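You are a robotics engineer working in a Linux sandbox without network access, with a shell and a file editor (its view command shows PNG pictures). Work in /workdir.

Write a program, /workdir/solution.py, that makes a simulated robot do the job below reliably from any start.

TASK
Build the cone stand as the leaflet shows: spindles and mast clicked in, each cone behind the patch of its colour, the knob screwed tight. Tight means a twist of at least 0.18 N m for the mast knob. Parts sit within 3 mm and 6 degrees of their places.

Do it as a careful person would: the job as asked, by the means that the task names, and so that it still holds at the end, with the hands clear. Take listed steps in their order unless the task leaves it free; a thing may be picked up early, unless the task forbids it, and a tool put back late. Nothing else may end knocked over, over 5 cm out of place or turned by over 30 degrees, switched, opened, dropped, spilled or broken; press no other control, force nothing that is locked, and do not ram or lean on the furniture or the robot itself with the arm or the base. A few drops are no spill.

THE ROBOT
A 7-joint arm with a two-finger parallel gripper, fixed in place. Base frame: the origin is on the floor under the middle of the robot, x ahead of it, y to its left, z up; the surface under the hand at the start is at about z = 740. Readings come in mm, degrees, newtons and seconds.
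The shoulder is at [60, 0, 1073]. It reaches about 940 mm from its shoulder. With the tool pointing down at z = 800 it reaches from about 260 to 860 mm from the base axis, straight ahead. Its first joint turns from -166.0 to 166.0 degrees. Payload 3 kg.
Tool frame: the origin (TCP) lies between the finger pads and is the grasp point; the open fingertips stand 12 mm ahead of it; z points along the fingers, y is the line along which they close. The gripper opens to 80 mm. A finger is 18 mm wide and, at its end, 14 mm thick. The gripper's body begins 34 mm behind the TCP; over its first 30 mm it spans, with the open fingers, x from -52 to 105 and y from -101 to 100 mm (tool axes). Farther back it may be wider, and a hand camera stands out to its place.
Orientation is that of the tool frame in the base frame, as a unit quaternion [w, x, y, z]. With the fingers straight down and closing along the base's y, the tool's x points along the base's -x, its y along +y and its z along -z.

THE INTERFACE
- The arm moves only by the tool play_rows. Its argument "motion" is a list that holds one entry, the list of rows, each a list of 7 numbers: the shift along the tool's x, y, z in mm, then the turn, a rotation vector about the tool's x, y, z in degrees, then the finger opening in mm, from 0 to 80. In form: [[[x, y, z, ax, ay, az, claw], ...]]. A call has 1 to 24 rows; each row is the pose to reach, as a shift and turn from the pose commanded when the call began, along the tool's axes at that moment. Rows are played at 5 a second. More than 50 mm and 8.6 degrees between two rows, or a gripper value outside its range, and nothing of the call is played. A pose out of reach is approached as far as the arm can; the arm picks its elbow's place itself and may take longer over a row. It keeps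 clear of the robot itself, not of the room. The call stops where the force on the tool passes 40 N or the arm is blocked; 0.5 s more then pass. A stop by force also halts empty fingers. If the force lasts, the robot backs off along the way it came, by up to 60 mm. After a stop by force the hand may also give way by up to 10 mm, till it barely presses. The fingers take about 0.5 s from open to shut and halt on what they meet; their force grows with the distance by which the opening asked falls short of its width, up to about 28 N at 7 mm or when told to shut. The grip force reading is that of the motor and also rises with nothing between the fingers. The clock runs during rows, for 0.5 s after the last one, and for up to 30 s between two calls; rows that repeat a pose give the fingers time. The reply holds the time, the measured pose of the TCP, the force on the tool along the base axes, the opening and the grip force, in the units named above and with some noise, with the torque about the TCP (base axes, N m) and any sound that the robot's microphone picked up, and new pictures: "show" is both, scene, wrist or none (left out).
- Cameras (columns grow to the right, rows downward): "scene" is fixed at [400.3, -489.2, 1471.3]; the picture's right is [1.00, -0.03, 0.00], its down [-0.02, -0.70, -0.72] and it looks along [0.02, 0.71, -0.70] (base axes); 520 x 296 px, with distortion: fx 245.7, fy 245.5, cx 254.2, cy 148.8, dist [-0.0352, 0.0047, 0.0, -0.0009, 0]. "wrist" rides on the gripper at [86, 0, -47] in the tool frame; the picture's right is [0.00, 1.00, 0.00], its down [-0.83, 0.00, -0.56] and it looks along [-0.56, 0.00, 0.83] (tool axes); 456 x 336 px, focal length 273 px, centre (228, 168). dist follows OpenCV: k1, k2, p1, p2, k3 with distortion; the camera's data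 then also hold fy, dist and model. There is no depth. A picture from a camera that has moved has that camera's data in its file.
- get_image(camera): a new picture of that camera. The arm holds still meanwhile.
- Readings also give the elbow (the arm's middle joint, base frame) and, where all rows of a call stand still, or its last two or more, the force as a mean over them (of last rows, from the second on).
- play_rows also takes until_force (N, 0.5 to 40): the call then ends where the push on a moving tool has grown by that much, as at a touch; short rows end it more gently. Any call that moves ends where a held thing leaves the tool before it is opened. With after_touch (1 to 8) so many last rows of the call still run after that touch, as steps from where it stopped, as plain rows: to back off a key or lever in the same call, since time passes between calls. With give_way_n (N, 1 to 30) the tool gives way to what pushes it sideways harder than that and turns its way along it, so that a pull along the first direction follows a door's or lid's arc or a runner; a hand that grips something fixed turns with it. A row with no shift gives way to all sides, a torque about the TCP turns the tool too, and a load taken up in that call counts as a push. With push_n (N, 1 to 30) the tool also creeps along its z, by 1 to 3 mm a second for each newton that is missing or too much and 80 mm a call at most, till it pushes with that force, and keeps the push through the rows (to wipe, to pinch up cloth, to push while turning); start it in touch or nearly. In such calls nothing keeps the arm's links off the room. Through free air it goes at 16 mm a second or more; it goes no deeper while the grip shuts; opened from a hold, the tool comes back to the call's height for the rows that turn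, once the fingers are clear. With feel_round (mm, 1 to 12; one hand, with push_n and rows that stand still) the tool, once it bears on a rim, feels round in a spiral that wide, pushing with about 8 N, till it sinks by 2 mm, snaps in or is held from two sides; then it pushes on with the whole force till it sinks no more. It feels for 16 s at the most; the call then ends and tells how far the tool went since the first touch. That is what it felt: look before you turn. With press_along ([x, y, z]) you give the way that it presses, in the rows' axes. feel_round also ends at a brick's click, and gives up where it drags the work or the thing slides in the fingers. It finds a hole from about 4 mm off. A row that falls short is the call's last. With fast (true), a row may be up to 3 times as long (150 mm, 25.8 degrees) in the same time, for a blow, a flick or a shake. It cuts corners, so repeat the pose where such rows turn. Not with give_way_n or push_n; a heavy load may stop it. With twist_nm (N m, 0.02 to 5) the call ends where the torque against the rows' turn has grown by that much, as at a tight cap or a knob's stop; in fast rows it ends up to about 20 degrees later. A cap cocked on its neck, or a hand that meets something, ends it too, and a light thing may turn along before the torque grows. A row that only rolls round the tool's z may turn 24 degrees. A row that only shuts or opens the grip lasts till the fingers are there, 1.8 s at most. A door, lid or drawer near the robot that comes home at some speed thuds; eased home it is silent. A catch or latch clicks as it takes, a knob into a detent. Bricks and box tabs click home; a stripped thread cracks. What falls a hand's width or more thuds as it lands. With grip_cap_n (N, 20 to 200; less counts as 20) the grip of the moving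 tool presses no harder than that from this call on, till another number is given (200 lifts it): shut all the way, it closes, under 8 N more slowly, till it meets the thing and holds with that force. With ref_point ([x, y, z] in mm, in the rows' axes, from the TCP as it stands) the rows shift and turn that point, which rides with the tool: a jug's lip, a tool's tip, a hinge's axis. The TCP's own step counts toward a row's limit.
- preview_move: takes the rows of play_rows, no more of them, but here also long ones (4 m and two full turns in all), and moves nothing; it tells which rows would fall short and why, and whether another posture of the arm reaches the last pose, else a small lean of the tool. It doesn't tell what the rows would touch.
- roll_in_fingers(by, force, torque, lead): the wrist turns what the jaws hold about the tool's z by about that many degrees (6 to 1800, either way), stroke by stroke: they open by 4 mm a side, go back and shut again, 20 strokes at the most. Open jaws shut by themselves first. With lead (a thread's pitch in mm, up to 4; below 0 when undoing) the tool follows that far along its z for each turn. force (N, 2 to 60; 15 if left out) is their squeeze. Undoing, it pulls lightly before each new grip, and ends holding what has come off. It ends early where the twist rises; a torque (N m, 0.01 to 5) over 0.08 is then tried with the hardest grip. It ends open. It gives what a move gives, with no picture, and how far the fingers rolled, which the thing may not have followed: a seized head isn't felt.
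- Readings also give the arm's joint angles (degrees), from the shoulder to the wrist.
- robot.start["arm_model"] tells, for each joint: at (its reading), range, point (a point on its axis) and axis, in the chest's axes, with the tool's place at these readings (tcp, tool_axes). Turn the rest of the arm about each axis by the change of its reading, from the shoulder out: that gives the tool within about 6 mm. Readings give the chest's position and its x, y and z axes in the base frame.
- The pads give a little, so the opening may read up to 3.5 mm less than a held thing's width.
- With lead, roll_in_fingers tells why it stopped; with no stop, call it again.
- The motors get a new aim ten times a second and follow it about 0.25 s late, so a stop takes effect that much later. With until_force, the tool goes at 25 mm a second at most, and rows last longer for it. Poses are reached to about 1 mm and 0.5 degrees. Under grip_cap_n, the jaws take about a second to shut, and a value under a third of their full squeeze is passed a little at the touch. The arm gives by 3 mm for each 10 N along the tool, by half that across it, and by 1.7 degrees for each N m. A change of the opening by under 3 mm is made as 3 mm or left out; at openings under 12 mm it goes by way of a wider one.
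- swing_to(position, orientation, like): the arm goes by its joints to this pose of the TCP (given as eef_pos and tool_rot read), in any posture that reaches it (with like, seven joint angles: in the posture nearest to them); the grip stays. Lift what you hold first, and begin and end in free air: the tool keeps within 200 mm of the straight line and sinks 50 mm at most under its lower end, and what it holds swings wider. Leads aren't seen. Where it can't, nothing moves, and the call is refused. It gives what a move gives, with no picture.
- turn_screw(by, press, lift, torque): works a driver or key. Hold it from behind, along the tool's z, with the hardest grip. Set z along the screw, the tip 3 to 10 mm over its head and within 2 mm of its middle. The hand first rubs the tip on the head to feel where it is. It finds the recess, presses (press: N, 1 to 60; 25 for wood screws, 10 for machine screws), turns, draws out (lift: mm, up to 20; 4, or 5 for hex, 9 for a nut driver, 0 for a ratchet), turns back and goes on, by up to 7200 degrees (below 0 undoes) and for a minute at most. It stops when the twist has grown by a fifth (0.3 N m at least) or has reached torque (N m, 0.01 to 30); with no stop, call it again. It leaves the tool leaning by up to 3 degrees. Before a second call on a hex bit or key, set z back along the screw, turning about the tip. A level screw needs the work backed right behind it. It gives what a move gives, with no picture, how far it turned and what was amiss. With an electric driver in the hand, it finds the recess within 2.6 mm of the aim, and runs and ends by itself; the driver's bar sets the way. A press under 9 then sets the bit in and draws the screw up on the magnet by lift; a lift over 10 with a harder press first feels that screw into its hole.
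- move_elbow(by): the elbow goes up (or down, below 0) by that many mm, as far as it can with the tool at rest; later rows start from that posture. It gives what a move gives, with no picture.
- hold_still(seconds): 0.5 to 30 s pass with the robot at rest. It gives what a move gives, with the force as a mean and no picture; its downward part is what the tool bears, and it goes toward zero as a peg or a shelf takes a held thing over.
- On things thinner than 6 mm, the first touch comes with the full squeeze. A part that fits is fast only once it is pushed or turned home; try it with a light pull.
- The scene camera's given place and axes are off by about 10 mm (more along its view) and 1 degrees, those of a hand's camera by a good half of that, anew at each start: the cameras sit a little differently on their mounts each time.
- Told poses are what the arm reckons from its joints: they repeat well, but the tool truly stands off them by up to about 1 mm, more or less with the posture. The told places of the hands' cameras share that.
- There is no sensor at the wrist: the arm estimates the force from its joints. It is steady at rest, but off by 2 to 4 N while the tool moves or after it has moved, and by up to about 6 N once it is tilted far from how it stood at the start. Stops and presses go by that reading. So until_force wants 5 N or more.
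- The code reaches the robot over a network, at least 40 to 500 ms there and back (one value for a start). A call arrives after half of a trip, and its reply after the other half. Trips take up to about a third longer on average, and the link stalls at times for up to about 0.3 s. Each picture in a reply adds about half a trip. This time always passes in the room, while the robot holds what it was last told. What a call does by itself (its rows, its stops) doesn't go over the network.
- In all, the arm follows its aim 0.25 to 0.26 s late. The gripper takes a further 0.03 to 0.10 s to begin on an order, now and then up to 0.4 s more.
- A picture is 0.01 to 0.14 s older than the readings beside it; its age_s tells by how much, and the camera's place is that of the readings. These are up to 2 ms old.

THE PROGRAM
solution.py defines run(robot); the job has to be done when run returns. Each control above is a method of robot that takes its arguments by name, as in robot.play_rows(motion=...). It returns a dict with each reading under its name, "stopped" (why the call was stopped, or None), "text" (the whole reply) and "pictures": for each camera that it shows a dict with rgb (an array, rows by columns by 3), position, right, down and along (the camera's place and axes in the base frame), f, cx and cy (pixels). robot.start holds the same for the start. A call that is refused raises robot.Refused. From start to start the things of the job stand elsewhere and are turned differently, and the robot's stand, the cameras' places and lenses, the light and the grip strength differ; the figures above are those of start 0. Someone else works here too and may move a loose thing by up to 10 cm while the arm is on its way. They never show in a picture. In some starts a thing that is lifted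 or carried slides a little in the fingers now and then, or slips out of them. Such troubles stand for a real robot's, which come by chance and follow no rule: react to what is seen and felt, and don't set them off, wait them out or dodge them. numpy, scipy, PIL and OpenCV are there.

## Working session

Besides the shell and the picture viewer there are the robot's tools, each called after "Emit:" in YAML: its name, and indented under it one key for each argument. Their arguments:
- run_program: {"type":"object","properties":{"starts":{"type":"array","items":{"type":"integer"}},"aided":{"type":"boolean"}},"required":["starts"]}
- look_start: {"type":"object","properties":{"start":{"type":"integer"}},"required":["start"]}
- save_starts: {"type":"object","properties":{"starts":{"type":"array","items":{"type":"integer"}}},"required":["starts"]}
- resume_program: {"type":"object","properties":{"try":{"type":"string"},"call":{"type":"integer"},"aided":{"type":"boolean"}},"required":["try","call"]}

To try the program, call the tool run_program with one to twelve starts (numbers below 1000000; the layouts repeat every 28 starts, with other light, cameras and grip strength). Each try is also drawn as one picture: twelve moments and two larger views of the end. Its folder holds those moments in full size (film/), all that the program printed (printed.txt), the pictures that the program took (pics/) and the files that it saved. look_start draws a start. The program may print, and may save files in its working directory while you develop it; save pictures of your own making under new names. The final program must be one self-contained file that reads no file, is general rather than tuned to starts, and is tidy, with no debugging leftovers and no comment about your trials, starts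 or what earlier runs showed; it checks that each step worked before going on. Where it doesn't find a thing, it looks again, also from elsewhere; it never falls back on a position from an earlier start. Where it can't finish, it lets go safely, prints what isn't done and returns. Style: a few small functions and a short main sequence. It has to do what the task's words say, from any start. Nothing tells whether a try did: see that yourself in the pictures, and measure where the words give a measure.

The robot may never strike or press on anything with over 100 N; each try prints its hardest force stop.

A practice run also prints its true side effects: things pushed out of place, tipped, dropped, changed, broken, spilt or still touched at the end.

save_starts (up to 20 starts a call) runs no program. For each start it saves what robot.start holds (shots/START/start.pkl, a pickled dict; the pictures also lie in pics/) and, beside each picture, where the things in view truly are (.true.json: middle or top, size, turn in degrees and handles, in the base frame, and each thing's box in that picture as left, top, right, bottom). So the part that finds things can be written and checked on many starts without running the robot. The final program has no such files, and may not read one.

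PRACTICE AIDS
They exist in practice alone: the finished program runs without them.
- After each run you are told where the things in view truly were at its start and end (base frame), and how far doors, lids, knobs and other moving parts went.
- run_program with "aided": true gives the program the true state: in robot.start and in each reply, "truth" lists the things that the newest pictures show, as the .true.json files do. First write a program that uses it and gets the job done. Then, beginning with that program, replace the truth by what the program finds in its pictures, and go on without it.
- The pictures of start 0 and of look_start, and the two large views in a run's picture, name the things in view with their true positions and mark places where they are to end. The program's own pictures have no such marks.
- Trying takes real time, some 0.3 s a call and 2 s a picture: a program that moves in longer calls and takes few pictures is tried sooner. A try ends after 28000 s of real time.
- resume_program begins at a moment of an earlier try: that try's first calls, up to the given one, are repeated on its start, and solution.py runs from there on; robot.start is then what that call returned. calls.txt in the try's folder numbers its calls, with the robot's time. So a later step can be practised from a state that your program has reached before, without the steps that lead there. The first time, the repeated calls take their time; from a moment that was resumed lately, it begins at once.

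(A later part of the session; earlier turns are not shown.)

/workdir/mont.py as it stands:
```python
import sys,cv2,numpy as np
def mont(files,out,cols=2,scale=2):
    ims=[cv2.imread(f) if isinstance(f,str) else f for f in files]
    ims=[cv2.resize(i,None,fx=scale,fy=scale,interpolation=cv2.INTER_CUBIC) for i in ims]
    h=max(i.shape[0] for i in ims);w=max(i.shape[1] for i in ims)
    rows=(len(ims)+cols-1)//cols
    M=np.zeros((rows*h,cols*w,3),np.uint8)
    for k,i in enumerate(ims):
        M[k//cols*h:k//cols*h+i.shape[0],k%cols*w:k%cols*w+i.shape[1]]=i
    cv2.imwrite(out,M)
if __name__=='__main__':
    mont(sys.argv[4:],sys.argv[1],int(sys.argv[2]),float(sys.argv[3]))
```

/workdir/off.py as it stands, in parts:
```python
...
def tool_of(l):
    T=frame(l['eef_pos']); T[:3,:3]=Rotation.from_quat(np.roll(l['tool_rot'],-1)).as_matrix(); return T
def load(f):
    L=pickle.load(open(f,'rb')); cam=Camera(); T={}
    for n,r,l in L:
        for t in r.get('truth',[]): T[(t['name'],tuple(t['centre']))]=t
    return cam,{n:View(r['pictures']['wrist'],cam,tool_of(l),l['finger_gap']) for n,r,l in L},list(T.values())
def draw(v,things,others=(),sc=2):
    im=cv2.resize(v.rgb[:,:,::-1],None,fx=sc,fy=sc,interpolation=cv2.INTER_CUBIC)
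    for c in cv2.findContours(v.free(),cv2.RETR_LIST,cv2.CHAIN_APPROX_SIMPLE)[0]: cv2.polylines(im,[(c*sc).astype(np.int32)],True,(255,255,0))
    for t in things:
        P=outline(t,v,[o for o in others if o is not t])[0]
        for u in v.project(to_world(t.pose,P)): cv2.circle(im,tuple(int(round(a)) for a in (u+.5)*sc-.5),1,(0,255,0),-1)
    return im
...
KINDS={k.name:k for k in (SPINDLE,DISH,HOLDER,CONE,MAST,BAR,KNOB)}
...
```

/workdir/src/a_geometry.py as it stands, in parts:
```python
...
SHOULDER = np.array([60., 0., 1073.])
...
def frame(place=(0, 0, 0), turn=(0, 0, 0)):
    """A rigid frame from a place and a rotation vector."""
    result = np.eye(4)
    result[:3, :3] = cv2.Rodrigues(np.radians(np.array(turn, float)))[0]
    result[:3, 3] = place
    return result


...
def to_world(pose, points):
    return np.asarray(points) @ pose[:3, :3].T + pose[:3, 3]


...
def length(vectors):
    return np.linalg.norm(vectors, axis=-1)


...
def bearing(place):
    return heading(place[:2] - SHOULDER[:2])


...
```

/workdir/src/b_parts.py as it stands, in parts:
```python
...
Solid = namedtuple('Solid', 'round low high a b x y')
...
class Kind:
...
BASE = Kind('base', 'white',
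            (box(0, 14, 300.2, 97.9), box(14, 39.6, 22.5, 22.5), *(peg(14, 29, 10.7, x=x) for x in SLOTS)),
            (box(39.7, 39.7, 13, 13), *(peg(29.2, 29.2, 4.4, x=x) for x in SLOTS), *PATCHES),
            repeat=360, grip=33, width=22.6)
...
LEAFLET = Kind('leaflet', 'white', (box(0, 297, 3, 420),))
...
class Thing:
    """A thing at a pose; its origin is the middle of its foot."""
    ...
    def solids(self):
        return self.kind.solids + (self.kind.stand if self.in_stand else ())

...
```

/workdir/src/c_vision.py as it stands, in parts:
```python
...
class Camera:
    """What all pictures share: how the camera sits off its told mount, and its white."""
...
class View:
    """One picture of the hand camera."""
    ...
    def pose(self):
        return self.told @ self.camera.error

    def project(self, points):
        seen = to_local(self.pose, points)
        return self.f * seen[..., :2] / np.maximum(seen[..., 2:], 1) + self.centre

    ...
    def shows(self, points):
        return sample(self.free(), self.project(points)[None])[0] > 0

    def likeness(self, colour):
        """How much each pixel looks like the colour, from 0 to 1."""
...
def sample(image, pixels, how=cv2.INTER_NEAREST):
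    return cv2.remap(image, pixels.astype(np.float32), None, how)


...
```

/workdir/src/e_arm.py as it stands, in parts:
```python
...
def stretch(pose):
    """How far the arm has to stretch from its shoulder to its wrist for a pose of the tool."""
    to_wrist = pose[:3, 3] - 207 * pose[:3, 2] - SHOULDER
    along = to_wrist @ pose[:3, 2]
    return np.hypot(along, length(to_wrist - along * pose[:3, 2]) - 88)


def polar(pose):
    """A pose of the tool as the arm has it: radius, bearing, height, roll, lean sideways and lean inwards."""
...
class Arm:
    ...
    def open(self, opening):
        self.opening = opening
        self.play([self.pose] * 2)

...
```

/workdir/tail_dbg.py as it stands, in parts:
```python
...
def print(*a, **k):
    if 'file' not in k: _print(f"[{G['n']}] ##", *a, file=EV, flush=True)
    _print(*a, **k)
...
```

```bash
cd /workdir; cut -c1-190 runs/014_start1/ev.txt; echo; cut -c1-190 runs/014_start20/ev.txt | head -70
```

```text
[55]   survey base #20 q0.89 [-0.  -0.   0.2] [0. 0. 0.] true[-0.4 -0.6  0.2] T0
[55] SPINDLE t=98.5 at[454.5 557.7 788.2] T0 c0.0 tilt0 r683/42>703/46 s597/617 d0 [ 61.  25. -38. 114.  21.  48.  46.]
[58]   confirm spindle #21 q0.80 [ 0.  -0.1 -0. ] [ 0.  0. -0.] true[-39.5  38.4  -0.2] T0
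[62]   gap 7.8
[66]   measure_in_hand spindle #22 q0.84 [-0.2 -0.2 -0.4] [ 0.2 -0.2 -0. ] true[ 0.  -1.7 -0.3] T0
[66]   confirm base #22 q0.88 [ 0.8 -0.3 -0.1] [0.  0.  0.3] true[-1.1 -0.3  0.2] T0
[72]     stopped in row 16: the force on the tool changed by as much as was ask  [662.2, 363.6, 823.3] F [-0.9, 2.7, -1.3] gap 7.8
[72]   in [ 0.2 -0.1  1.7] [-0.9, 2.7, -1.3]
[73]     None snap [662.4, 363.8, 822.4] F [-8.1, -1.8, 15.3] gap 7.8
[74]   push 16 {} [ 0.2  0.2 -0.9] F after [-6.1, -0.7, 9.9] clicked True
[78]   is_seated spindle #23 q0.82 [-0.1 -0.2 -1.2] [0.2 0.  0. ] true[ 0.1 -1.1  1.2] T0
[78] SPINDLE t=158.2 at[414.5 597.3 788.2] T0 c0.0 tilt0 r695/50>645/50 s609/558 d0 [ 42.  41. -13.  90.  11.  50. -53.]
[81]   confirm spindle #24 q0.82 [0.2 0.  0. ] [ 0.  0. -0.] true[ 0.3 -1.3 -0.2] T0
[88]   gap 7.8
[92]   measure_in_hand spindle #25 q0.83 [-0.1  0.1 -0.2] [-0.1 -0.1 -0. ] true[-0.7 -1.5 -0.1] T0
[92]   confirm base #25 q0.88 [-0.6 -0.2  0.2] [ 0.   0.  -0.2] true[-0.5 -0.2  0. ] T0
[98]   in [0.2 0.8 1.1] [0.9, 2.1, 2.9]
[99]     None snap [630.1, 301.7, 822.1] F [-5.6, -0.6, 17.7] gap 7.8
[100]   push 16 {} [-0.1 -0.1 -0.9] F after [-2.3, 1.3, 7.5] clicked True
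[104]   is_seated spindle #26 q0.83 [-0.1  0.  -1.1] [-0.   0.1 -0. ] true[-0.5 -0.8  0.9] T0
[104] SPINDLE t=203.9 at[374.9 636.9 788.2] T0 c0.0 tilt0 r710/39>568/40 s624/482 d0 [ 42.  32. -15. 105.  11.  44. -57.]
[107]   confirm spindle #27 q0.79 [ 0.4 -0.3  0. ] [ 0.  0. -0.] true[-0.3 -0.6 -0.2] T0
[114]   gap 8.2
[118]   measure_in_hand spindle #28 q0.83 [-0.3 -0.  -0.4] [ 0.1 -0.4  0. ] true[-0.1 -0.8 -0.3] T0
[118]   confirm base #28 q0.85 [-0.1  0.2 -0. ] [ 0.  0. -0.] true[-0.4 -0.3  0. ] T0
[124]     stopped in row 16: the force on the tool changed by as much as was ask  [585.6, 215.2, 823.1] F [1.8, 0.4, 0.1] gap 7.8
[124]   in [0.6 0.1 1.5] [1.8, 0.4, 0.1]
[125]     None snap [585.6, 215.3, 822.1] F [-4.1, -1.4, 15.5] gap 7.8
[126]   push 16 {} [-0.1  0.1 -1. ] F after [-1.3, -0.2, 6.6] clicked True
[129]   is_seated spindle #29 q0.73 [-0.  -0.2 -0.9] [0.2 0.  0. ] true[-0.2 -0.5  0.8] T0
[129] SPINDLE t=250.5 at[494.  518.1 788.1] T0 c0.0 tilt0 r676/52>516/45 s590/431 d0 [ 42.  23. -20. 123.  12.  36. -49.]
[132]   confirm spindle #30 q0.82 [ 0.4 -0.2 -0. ] [ 0.  0. -0.] true[-0.4 -1.  -0.1] T0
[139]   gap 8.2
[142]   measure_in_hand spindle #31 q0.83 [-0.6 -0.  -0.5] [-0.  -0.3  0. ] true[-0.4 -1.4 -0.5] T0
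[142]   confirm base #31 q0.81 [ 0.1  0.2 -0. ] [0. 0. 0.] true[-0.5 -0.5  0. ] T0
[144]     stopped in row 15: the force on the tool changed by as much as was ask snap [552.9, 153.5, 822.3] F [2.2, 2.0, -4.1] gap 8.2
[144]   in [0.4 0.7 0.8] [2.2, 2.0, -4.1]
[147]   is_seated spindle #32 q0.79 [-0.2 -0.1 -1.2] [-0.   0.1  0. ] true[32.1 61.4  1. ] T0
[147] DISH t=284.8 at[298.6 505.3 752.6] T0 c3.0 tilt0 r559/103>703/48 s482/617 d30 [ 40.  15. -22. 134.  11.  32. -53.]
[150]   confirm dish #33 q0.84 [ 0.  -0.3  0. ] [-0. -0. -0.] true[ 0.3 -1.  -0.6] T0
[158]   gap 55.1
[162]   measure_in_hand dish #34 q0.77 [-0.7 -0.3  0.2] [0.1 0.  0. ] true[-0.4 -1.  -0.5] T0
[162]   confirm base #34 q0.84 [0.1 0.1 0. ] [ 0.  0. -0.] true[-0.5 -0.6  0. ] T0
[168]   in [-0.1  0.3 29.3] [-0.8, 1.0, -0.8]
[171]   is_seated dish #35 q0.84 [-0.5 -0.2 -0.1] [ 0.3 -0.1 -0. ] true[-0.5 -1.1 -0.4] T0
[171] DISH t=334.1 at[210.7 527.8 750.8] T13 c3.9 tilt10 r549/67>642/2 s476/525 d27 [ 42.  42. -13.  89.  12.  50. -55.]
[175]   confirm dish #36 q0.78 [ 0.3 -0.3 -0.1] [ 0.   0.  -1.9] true[ 0.  -0.5 -0.7] T13
[183]   gap 54.1
[186]   measure_in_hand dish #37 q0.76 [-1.   0.2  0.6] [-0.3 -0.   0.1] true[-0.9 -1.5  0.4] T0
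[186]   confirm base #37 q0.86 [-0.1 -0.1 -0.1] [ 0.   0.  -0.1] true[-0.5 -0.5  0.1] T0
[191]   in [ 0.4  0.1 26.4] [2.4, 2.4, -1.5]
[194]   is_seated dish #38 q0.78 [-0.1  0.2 -0.2] [ 0.4 -0.2  0. ] true[-0.6 -1.2 -0.3] T0
[194] DISH t=382.6 at[382.2 350.9 750.8] T12 c4.1 tilt0 r476/73>569/49 s404/484 d30 [ 49.  31. -21. 114.  21.  28. -16.]
[197]   confirm dish #39 q0.71 [0.1 0.2 0.1] [-0. -0. -0.] true[-0.3 -1.2 -0.8] T13
[204]     stopped in row 21: the held thing left the tool; the commanded pose is  [382.8, 351.4, 805.5] F [1.0, 1.9, -2.4] gap 10.9
[204] ## Trying again: the dish is not where it was.
[215]   confirm holder #43 q0.91 [ 0.  -0.1  0.1] [ 0. -0. -0.] true[ 0.5 -0.9 -0.6] T0
[215]   confirm holder #43 q0.92 [ 0.  -0.1  0.1] [ 0. -0.  0.] true[ 0.3 -1.2 -0.6] T0
[215]   confirm holder #43 q0.84 [0.1 0.  0.1] [0. 0. 0.] true[-0.3 -1.1 -0.6] T0
[215]   confirm dish #43 q0.75 [ 0. -0.  0.] [-0.  -0.   0.1] true[ 0.  -0.7 -0.2] T16
[215] DISH t=430.9 at[382.1 349.4 751.2] T13 c4.0 tilt0 r475/46>569/41 s385/484 d30 [  45.   -9.    2.  136.    0.   54. -180.]
[218]   confirm dish #44 q0.64 [ 0.4  0.2 -0. ] [-0.   0.   1.1] true[-0.5 -0.6 -1.2] T13
[226]   gap 54.1
[230]   measure_in_hand dish #45 q0.44 [-0.2 -0.2 -0.2] [-0.3  1.1 -0. ] true[-0.4 -0.8 -0.4] T6
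[230]   confirm base #45 q0.76 [-0.2 -0.2 -0. ] [ 0.  0. -0.] true[-0.3 -0.3  0.1] T0
[236]   in [ 0.5 -0.  30.6] [4.5, 3.4, 0.0]
[239]   is_seated dish #46 q0.83 [0.  0.5 0.2] [0.  0.1 0. ] true[-0.  -1.2 -0.6] T0
[239] DISH t=481.0 at[255.  357.7 752.2] T16 c4.2 tilt0 r407/-19>518/43 s300/433 d30 [ 33.  22. -10. 125.   9.  33. -48.]
[243]   confirm dish #47 q0.81 [ 0.5  0.2 -0.1] [-0.  -0.   1.3] true[-0.5 -1.  -0.2] T16
[251]   gap 55.1
[255]   measure_in_hand dish #48 q0.84 [-0.3 -0.1  0.6] [-0.2 -0.5 -0. ] true[-0.4 -1.1 -0.2] T1
[255]   confirm base #48 q0.74 [ 0.  -0.2 -0. ] [0.  0.  0.1] true[-0.3 -0.   0.1] T0
[258]   in [ 0.   0.  30.2] [0.7, 1.6, 0.4]
[261]   is_seated dish #49 q0.83 [-0.2  0.1  0.1] [ 0.  0. -0.] true[-0.5 -0.5 -0.5] T0
[261] HOLDER t=525.3 at[242.3 464.1 765.6] T0 c1.5 tilt0 r499/38>703/48 s421/617 d18 [  3.  16.  14. 134.  -8.  31. -37.]
[265]   confirm holder #50 q0.84 [ 0.3 -0.2 -0. ] [0. 0. 0.] true[-0.6 -0.9 -0.6] T0
[269]   gap 24.5
[271]     stopped in row 12: the held thing left the tool; the commanded pose is thud [657.1, 365.6, 870.9] F [-0.4, 2.7, -1.1] gap 0.0
[271] ## Trying again: the holder is not where it was.
[282] HOLDER t=571.7 at[466.5 488.9 765.6] T0 c1.5 tilt0 r636/28>703/39 s556/617 d18 [   1.   36.   41.   83.  -24.   71. -167.]
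[285]   confirm holder #55 q0.84 [ 0.5 -0.2 -0. ] [-0.  0.  0.] true[ 0.  -0.7 -0.6] T0
[293]   gap 25.2
[297]   measure_in_hand holder #56 q0.84 [-0.   0.1  0.1] [ 0.   0.6 -0. ] true[ 0.2 -0.9  0.4] T0
[297]   confirm base #56 q0.84 [-0.1  0.3  0. ] [ 0.  0. -0.] true[-0.2 -0.4  0.1] T0
[303]   in [-0.3 -0.4 17.4] [1.2, 0.5, -1.3]
[306]   is_seated holder #57 q0.67 [ 0.6 -0.3  0.5] [-0.3  0.1 -0. ] true[-0.3  0.3 -1.1] T0
[306] HOLDER t=619.3 at[359.7 536.2 765.6] T0 c1.7 tilt0 r614/-7>644/38 s534/558 d18 [ 16.  41.  18.  90. -14.  51. -31.]
[309]   confirm holder #58 q0.81 [ 0.4 -0.5 -0. ] [ 0. -0.  0.] true[-0.  -0.8 -0.6] T0
[314]   gap 24.8
[318]   measure_in_hand holder #59 q0.83 [ 0.  -0.2 -0.1] [-0.   0.4  0. ] true[-0.8 -0.4 -0.3] T0
[318]   confirm base #59 q0.89 [ 0.5 -0.3 -0. ] [0.  0.  0.1] true[-0.7 -0.1  0.1] T0
[324]   in [ 0.1 -0.5 18. ] [-0.1, 2.2, -0.2]
[327]   is_seated holder #60 q0.75 [-0.2  0.1  1.2] [-0.2  0.2  0. ] true[-0.6  0.2 -1.8] T0
[327] HOLDER t=659.2 at[411.9 550.5 765.7] T0 c1.8 tilt0 r653/-19>568/47 s573/483 d18 [ 11.  32.  19. 106. -14.  44. -30.]
[330]   confirm holder #61 q0.80 [ 0.6 -0.3 -0. ] [ 0. -0. -0.] true[-0.5 -0.2 -0.7] T0
[337]   gap 24.5
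[341]   measure_in_hand holder #62 q0.82 [ 0.1 -0.3  0.1] [ 0.1  0.4 -0. ] true[-0.9 -0.4  0. ] T0
[341]   confirm base #62 q0.74 [-0.1  0.2  0. ] [ 0.   0.  -0.1] true[-0.6 -0.3  0.1] T0
[344]   in [-0.2  0.3 17.9] [2.0, 0.2, -1.0]
[347]   is_seated holder #63 q0.71 [ 0.  -0.2  0. ] [-0.2  0.1 -0. ] true[-0.4 -0.5 -0.7] T0
[347] HOLDER t=697.9 at[595.1 409.3 752.7] T96 c15.7 tilt95 r677/-60>585/-73 s601/509 d0 [  3.  20.  19. 124. -10.  37. -40.]
[350]   confirm holder #64 q0.75 [ 0.2  0.1 -0. ] [ 0.  -0.   0.7] true[-0.3 -1.4 -0.7] T95
[358]   gap 24.5
[361]   measure_in_hand holder #65 q0.68 [ 0.1  0.3 -0.6] [-0.  -2.   0.4] true[ 0.9 -0.7 -0.5] T95
[363]     stopped in row 10: the force on the tool changed by as much as was ask  [440.9, 445.4, 761.6] F [0.8, -0.5, -2.1] gap 24.5
[365] HOLDER t=751.1 at[433.2 448.2 760.6] T96 c10.1 tilt75 r585/107>512/180 s534/356 d15 [ 41.  31.   8. 118.  -2.  32.  73.]
[369]   confirm holder #66 q0.82 [ 0.6  0.3 -0.1] [ 0.  -0.  -1.1] true[ 0.2 -0.5 -0.5] T95
[373]   gap 25.2
[380] ## Trying again: the arm does not get there.
[380] ## Stopped: the arm does not get there. Not done: holder, cone, cone, cone, cone, mast, guide bar, knob
[380] end 783.8 71

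[58]   survey base #21 q0.84 [-0.  -0.2  0.2] [0. 0. 0.] true[-0.3 -0.1 -0.1] T0
[58] SPINDLE t=108.7 at[494.5 517.  788.4] T0 c0.0 tilt0 r675/47>713/52 s589/627 d0 [ 84.  37. -63. 114.  41.  55.  34.]
[61]   confirm spindle #22 q0.75 [ 0.  -0.2 -0. ] [0. 0. 0.] true[-79.5  79.2  -0.4] T0
[64]   gap 8.0
[67]   measure_in_hand spindle #23 q0.84 [-0.7  0.2 -0. ] [-0.1 -0.7 -0. ] 
[67]   confirm base #23 q0.78 [ 0.1 -0.3  0.1] [0. 0. 0.] true[-0.4  0.2 -0.2] T0
[69]   in [0.4 0.5 1.5] [-0.5, 1.0, 4.1]
[70]     None snap [690.0, 335.1, 822.5] F [-6.7, -0.3, 16.1] gap 8.0
[71]   push 16 {} [-0.2 -0.1 -1.3] F after [-3.7, 0.9, 7.3] clicked True
[74]   is_seated spindle #24 q0.76 [ 0.2  0.3 -1.4] [ 0.1 -0.   0. ] 
[74] SPINDLE t=161.7 at[454.8 556.7 788.5] T0 c0.0 tilt0 r683/42>644/52 s597/557 d0 [ 54.  49. -34.  85.  30.  56. -67.]
[77]   confirm spindle #25 q0.75 [ 0.1 -0.2 -0. ] [ 0.  0. -0.] true[-40.   39.5  -0.4] T0
[84]   gap 8.0
[87]   measure_in_hand spindle #26 q0.84 [-0.6  0.2  0.2] [-0.2 -0.5 -0. ] 
[87]   confirm base #26 q0.80 [ 0.1 -0.1 -0.1] [0. 0. 0.] true[-0.4  0.2 -0.1] T0
[91]     stopped in row 16: the force on the tool changed by as much as was ask snap [632.1, 294.9, 822.4] F [-0.1, 0.7, -0.9] gap 8.0
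[91]   in [ 0.   0.4 -0.1] [-0.1, 0.7, -0.9]
[94]   is_seated spindle #27 q0.77 [ 0.1  0.1 -1.2] [0.2 0.  0. ] 
[94] SPINDLE t=198.8 at[375.6 636.1 788.5] T0 c0.0 tilt0 r710/50>548/39 s624/463 d0 [ 61.  38. -37. 104.  29.  48. -70.]
[97]   confirm spindle #28 q0.72 [ 0.1 -0.2 -0. ] [0. 0. 0.] true[-0.8  0.1 -0.5] T0
[104]   gap 8.0
[106]     stopped in row 10: the held thing left the tool; the commanded pose is  [547.5, 300.9, 921.7] F [0.7, 0.2, 2.1] gap 0.0
[106] ## Trying again: the spindle is not where it was.
[119]   confirm holder #32 q0.85 [ 0.2 -0.1 -0. ] [ 0. -0.  0.] true[-0.5  0.2 -0.9] T0
[119]   confirm holder #32 q0.77 [ 0.1  0.  -0. ] [-0.  -0.  -0.3] true[ 0.4 -0.5 -0.8] T95
[119] SPINDLE t=248.5 at[415.3 596.4 788.4] T0 c0.0 tilt0 r694/39>548/39 s608/463 d0 [  69.    8.  -38.  116.    6.   57. -184.]
[122]   confirm spindle #33 q0.72 [ 0.4 -0.3 -0. ] [ 0.  0. -0.] true[-0.7 -0.1 -0.4] T0
[127]   gap 8.0
[131]   measure_in_hand spindle #34 q0.82 [-0.8  0.2  0.3] [-0.  -0.4 -0. ] true[-0.2 -1.2 -0.1] T0
[131]   confirm base #34 q0.85 [-0.2  0.2  0.1] [ 0.   0.  -0.1] true[-0.3  0.1 -0.2] T0
[133]     stopped in row 16: the force on the tool changed by as much as was ask  [553.3, 240.7, 823.7] F [0.4, 1.4, 1.2] gap 8.0
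[133]   in [0.6 0.5 1.2] [0.4, 1.4, 1.2]
[134]     None snap [553.4, 240.7, 822.4] F [-4.4, -0.4, 15.8] gap 8.0
[135]   push 16 {} [ 0.   0.  -1.3] F after [-2.1, 0.8, 5.7] clicked True
[138]   is_seated spindle #35 q0.77 [0.4 0.5 0.4] [-0.4  0.3  0. ] true[-0.2 -0.1 -0.8] T0
[138] ## Trying again: no spindle can be brought to its place.
[149]   confirm cone #39 q0.74 [-0.1  0.1 -0. ] [-0.  0. -0.] true[ 0.3  0.4 -0.2] T0
[149]   confirm cone #39 q0.70 [0.4 0.1 0. ] [0. 0. 0.] true[-0.4  0.5 -0.3] T0
[149]   confirm holder #39 q0.72 [ 0.2 -0.1  0. ] [0.  0.  0.1] true[ 0.3 -0.4 -0.8] T95
[149] ## Trying again: no spindle can be brought to its place.
[161]   confirm cone #43 q0.72 [-0.  -0.2 -0. ] [-0.  0. -0.] true[ 0.3  0.5 -0.2] T0
[161]   confirm cone #43 q0.70 [-0.2 -0.2  0. ] [-0. -0. -0.] true[-0.2  0.7 -0.3] T0
[161]   confirm holder #43 q0.71 [-0.  -0.2 -0. ] [-0.  0.  0.] true[ 0.3 -0.1 -0.8] T95
[161] ## Trying again: no spindle can be brought to its place.
[174]   confirm cone #47 q0.78 [-0.1  0.1 -0. ] [-0.  0. -0.] true[ 0.3  0.4 -0.2] T0
[174]   confirm cone #47 q0.70 [-0.   0.1  0. ] [0. 0. 0.] true[-0.1  0.6 -0.4] T0
[174]   confirm holder #47 q0.71 [-0.4  0.3 -0. ] [-0.   0.  -0.1] true[ 0.7 -0.4 -0.8] T95
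[174] ## Trying again: no spindle can be brought to its place.
[187]   confirm cone #51 q0.75 [ 0.2 -0.2 -0. ] [ 0. -0.  0.] true[ 0.1  0.6 -0.2] T0
[187]   confirm cone #51 q0.73 [-0.  -0.2  0. ] [-0. -0. -0.] true[-0.1  0.8 -0.4] T0
[187]   confirm holder #51 q0.75 [ 0.3 -0.2 -0. ] [ 0.   0.  -0.3] true[ 0.4 -0.2 -0.8] T95
[187] ## Stopped: no spindle can be brought to its place. Not done: spindle, dish, dish, dish, dish, holder, holder, holder, holder, cone, cone, cone, cone, mast, guide bar, knob
[187] end 397.6 28
```

```bash
cd /workdir && cat >> off.py <<'E'
def thing_of(d):
    n,c,sol,p,i=d; k=KINDS.get(n) or {'base':BASE,'leaflet':LEAFLET}.get(n) or Kind(n,c,())
    return Thing(replace(k,colour=c,solids=tuple(Solid(*s) for s in sol)),p,i)
def frames(run):
    out=[]
    for d in pickle.load(open(f'runs/{run}/log.pkl','rb')):
        cam=Camera(); cam.error,cam.white=d['error'],d['white']; v=View(d['pic'],cam,d['tool'],d['gap'])
        v.things=[thing_of(t) for t in d['things']]; v.held=thing_of(d['held']) if d['held'] else None; v.truth=d['truth']; v.boards=[thing_of(t) for t in d['boards']]; v.n=d['n']; out.append(v)
    return out
E
cat > show.py <<'E'
from off import *
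# show.py run cols scale draw idx...
F=frames(sys.argv[1]); ims=[]
for k in sys.argv[5:]:
    v=F[int(k)]; T=v.things+([v.held] if v.held else [])
    im=draw(v,T if int(sys.argv[4]) else [],T); cv2.putText(im,k,(8,30),0,1,(0,0,255),2); ims.append(im)
mont(ims,'v/a.png',int(sys.argv[2]),float(sys.argv[3])/2)
E
python3 show.py 014_start1 3 1.1 0 22 39 44 45 65 66; python3 - <<'E'
from off import *
for v in frames('014_start1')+frames('014_start20'):
    for t in v.truth or []:
        if 'board' in t['name']: print(t); break
    else: continue
    break
import glob,json
S=set()
for f in glob.glob('runs/012_start*/log.pkl'):
    for t in load(f)[2]:
        if 'board' in t['name'] or 'leaf' in t['name']: S.add((f[9:-8],t['name'],tuple(t['size']),tuple(t['centre']),t['yaw']))
print(sorted(S)[:8])
E
```

```text
[]
```

View /workdir/v/a.png

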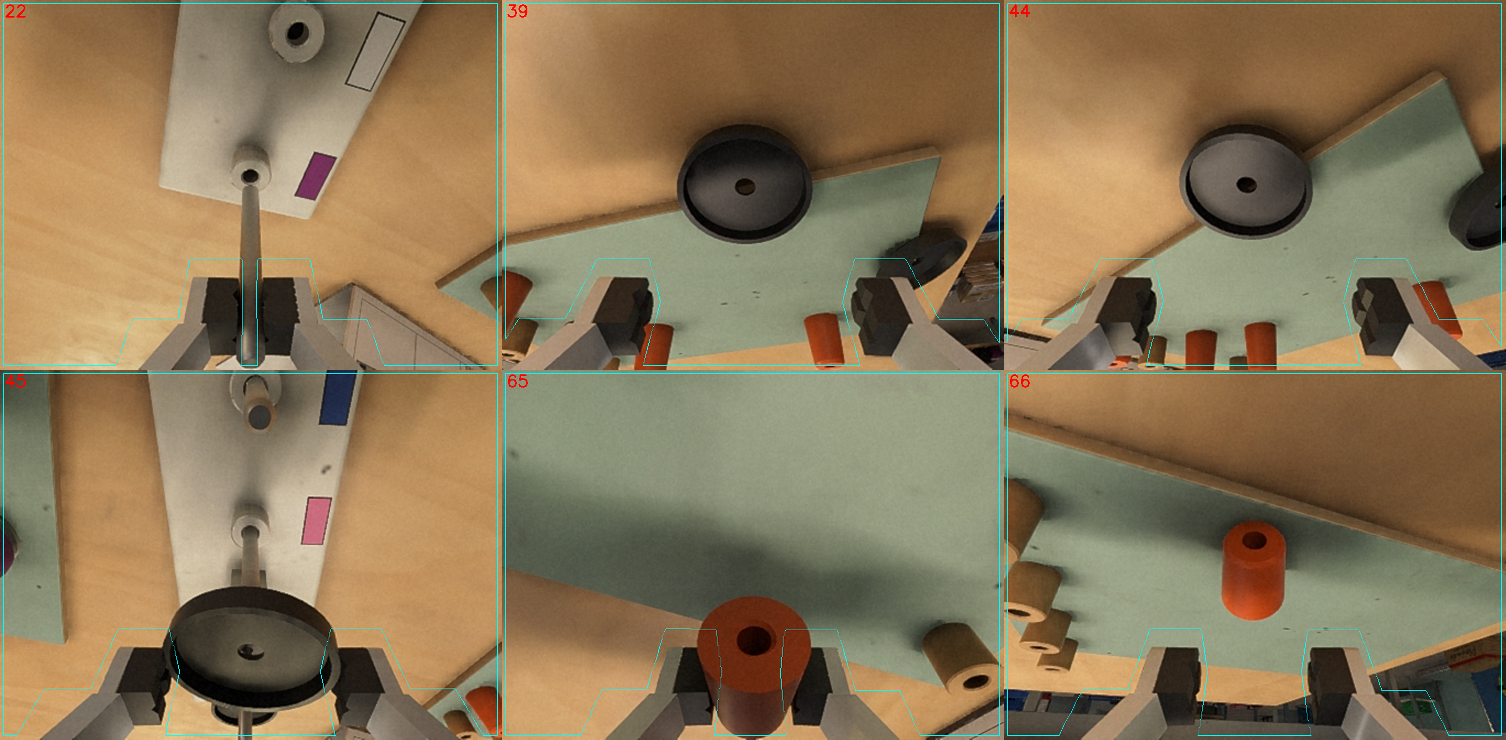

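```bash
cd /workdir
cat > t14.py <<'E'
from off import *
for run in ('014_start1','014_start20'):
    F=frames(run); B=F[-1].boards
    for b in B:
        s=b.solids[0]; out=[]
        for n,(i,j) in enumerate(((1,0),(-1,0),(0,1),(0,-1))):
            offs=np.arange(-10,6.1,.5); prof=[]
            for v in F[21:]:
                u=np.linspace(-.8,.8,15)
                P=np.array([[(i*(s.a+o),t*s.b,8) if i else (t*s.a,j*(s.b+o),8) for o in offs] for t in u]); P=to_world(b.pose,P)
                ok=v.shows(P[:,0])&v.shows(P[:,-1])&(length(P[:,0]-v.pose[:3,3])<260)
                if ok.any(): prof.append(sample(v.likeness('board'),v.project(P[ok]),cv2.INTER_LINEAR))
            if prof:
                m=np.median(np.concatenate(prof),0); out.append(float(offs[np.argmax(m<.5*m[:4].mean())]))
            else: out.append(None)
        print(run,round(2*s.a),round(2*s.b),out)
E
python3 t14.py; wc -l src/*.py
```

```text
014_start1 307 228 [-2.0, 3.5, 0.0, 1.0]
014_start1 308 238 [None, None, 0.0, None]
014_start20 305 226 [-1.5, None, -8.5, 1.5]
014_start20 307 237 [None, None, 1.0, None]
   82 src/a_geometry.py
  151 src/b_parts.py
  203 src/c_vision.py
  173 src/d_scene.py
  117 src/e_arm.py
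  126 src/f_plan.py
   87 src/g_look.py
  143 src/h_skills.py
   67 src/i_main.py
 1149 total
```

```bash
cd /workdir && cat > t15.py <<'E'
from off import *
def posture(pose):
    z, flange = pose[:3, 2], pose[:3, 3] - 207 * pose[:3, 2]
    wrist = flange
    for _ in range(4):
        span = min(length(wrist - SHOULDER), 719)
        pitch = np.degrees(np.arcsin((wrist - SHOULDER)[2] / length(wrist - SHOULDER)) - np.arccos(np.clip((span ** 2 + 392.8 ** 2 - 326.6 ** 2) / (2 * span * 392.8), -1, 1))) - 12.1
        forearm = frame(turn=(0, 0, bearing(wrist))) @ frame(turn=(0, -pitch, 0))
        ahead, left = forearm[:3, 0], forearm[:3, 1]
        axle = np.cross(ahead, z); axle /= length(axle) + 1e-9
        sign = -1 if axle @ left < -.7 else 1
        out = np.cross(z, sign * axle)
        wrist = flange - 88 * out
    twist = np.degrees(np.arccos(np.clip(sign * axle @ left, -1, 1)))
    bend = sign * np.degrees(np.arccos(ahead @ z))
    roll = np.degrees(np.arctan2(out @ pose[:3, 1], -out @ pose[:3, 0]))
    return wrist, twist, bend, roll
for f in ['runs/011_start8/log.pkl','runs/008_start1/log.pkl','runs/012_start16/log.pkl']:
    for n,r,l in pickle.load(open(f,'rb'))[::3]:
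        T=tool_of(l); w,tw,b,ro=posture(T); print(n,polar(T).round(),np.round([tw,b,ro]),np.round(l['joint angles'])[2:],round(length(w-SHOULDER)),round(stretch(T)))
E
python3 t15.py
```

```text
s0 [ 522.  125. 1046.   85.  -34.    3.] [ 35.  71. -59.] [ 89. 118. -57.  89. -45.] 493 484
s3 [ 751.   93. 1047.   87.  -34.    2.] [ 34.  87. -74.] [ 50.  52. -71. 101. -66.] 699 697
s6 [ 522.   65. 1047.   85.  -34.    3.] [ 35.  71. -58.] [ 70. 120. -41.  74. -54.] 491 482
s9 [ 750.   33. 1047.   86.  -34.    2.] [ 33.  87. -74.] [ 39.  52. -61.  97. -67.] 699 697
s12 [ 521.    5. 1045.   85.  -34.    3.] [ 35.  71. -58.] [ 44. 121. -37.  72. -57.] 491 481
s15 [ 752.  -27. 1046.   87.  -34.    2.] [ 34.  87. -74.] [ 25.  53. -51.  93. -69.] 699 697
c0 [ 660.   62. 1025.    0.    0.   -0.] [ 0. 62. -0.] [ 34.  96. -15.  64.   9.] 594 594
n0 [660.  62. 869.  -0.   0.   0.] [ 0. 45. -0.] [ 29. 101. -23.  48.  14.] 573 573
nt [660.  62. 870. 180.   0. -30.] [   6.   -3. -175.] [  47.  113.  -86.   21. -120.] 485 485
cheld0 [621.   7. 858.  -7.  -0.   0.] [ 0. 40.  8.] [  3. 111.  -3.  40.  10.] 534 534
cdone0 [644.  28. 923.  35.   0.  -0.] [  0.  49. -35.] [ 17. 105. -10.  49. -28.] 559 559
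cin1 [702.  31. 853.  32.   0.   0.] [  0.  48. -32.] [ 16.  89. -14.  49. -24.] 615 615
cover2 [517.  17. 919. 173.  -4. -30.] [123.  10. -42.] [  28.  142.  -78.    2. -106.] 469 339
cheld3 [754.   7. 858. 163.  -9. -29.] [  37.   13. -130.] [  14.   94.  -54.   19. -121.] 593 583
cdone3 [568.  22. 922. 178.  -1. -30.] [105.   5. -67.] [  20.  136.  -59.    1. -129.] 500 389
min [606.  25. 918.  37.  12. -16.] [ 30.  24. -64.] [ 35. 126.   4.  21. -45.] 472 465
bover [606.  25. 958.  37.  -0.   0.] [  0.  50. -37.] [ 34. 113. -15.  51. -28.] 527 527
kheld [598.  -0. 797.  30.   0.  -0.] [  0.  31. -30.] [ 16. 115. -17.  32. -19.] 515 515
f0 [ 665.   78. 1090.  180.   -0.  -27.] [  0.  31. 180.] [   0.  115.   -0.   31. -180.] 520 520
so0 [ 744.  -20. 1050.  180.    0.  -27.] [  0.  31. 180.] [ -36.   97.   27.   34. -197.] 585 585
so3 [ 746.   40. 1050.  180.   -0.  -27.] [   0.   31. -180.] [ -15.   98.   11.   32. -186.] 586 586
si0 [ 476.   80. 1065.    0.    0.   12.] [ 0. 74. -0.] [ -8. 123.  -1.  74.   0.] 483 483
si3 [ 475.   20. 1065.   -0.   -0.   12.] [ 0. 74.  0.] [-38. 123.  -4.  74.   4.] 481 481
c-90 [ 531.   30. 1024.  -90.   -0.    0.] [ 0. 54. 90.] [-24. 126.   0.  54.  90.] 471 471
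c180 [ 531.   30. 1025.  180.    0.   -0.] [   0.   54. -180.] [ -16.  126.    0.   54. -180.] 471 471
n90 [531.  30. 919.  90.  -0.   0.] [  0.  40. -90.] [-29. 130.   8.  40. -96.] 447 446
```

```bash
cd /workdir && ls && cat build.sh && wc -l src/*.py
```

```text
build.sh
c1.py
cal011.pkl
cal1.npy
lib0.py
lib1.py
m1.py
m2.py
m3.py
m4.py
m5.py
m6.py
meas.py
mock.py
mont.py
o0.txt
o1.txt
o2.txt
off.py
pics
runs
scenes
shots
show.py
solution.py
src
start0
t1.py
t10.py
t11.py
t12.py
t13.py
t14.py
t15.py
t2.py
t3.py
t4.py
t5.py
t6.py
t7.py
t8.py
t9.py
tab.py
tail_dbg.py
tail_survey.py
v
#!/bin/bash
cat src/[a-z]_*.py "$@" > solution.py && python3 -m pyflakes solution.py 2>/dev/null; python3 -c "import ast;ast.parse(open('solution.py').read())"; wc -l solution.py
   82 src/a_geometry.py
  151 src/b_parts.py
  203 src/c_vision.py
  173 src/d_scene.py
  117 src/e_arm.py
  126 src/f_plan.py
   87 src/g_look.py
  143 src/h_skills.py
   67 src/i_main.py
 1149 total
```

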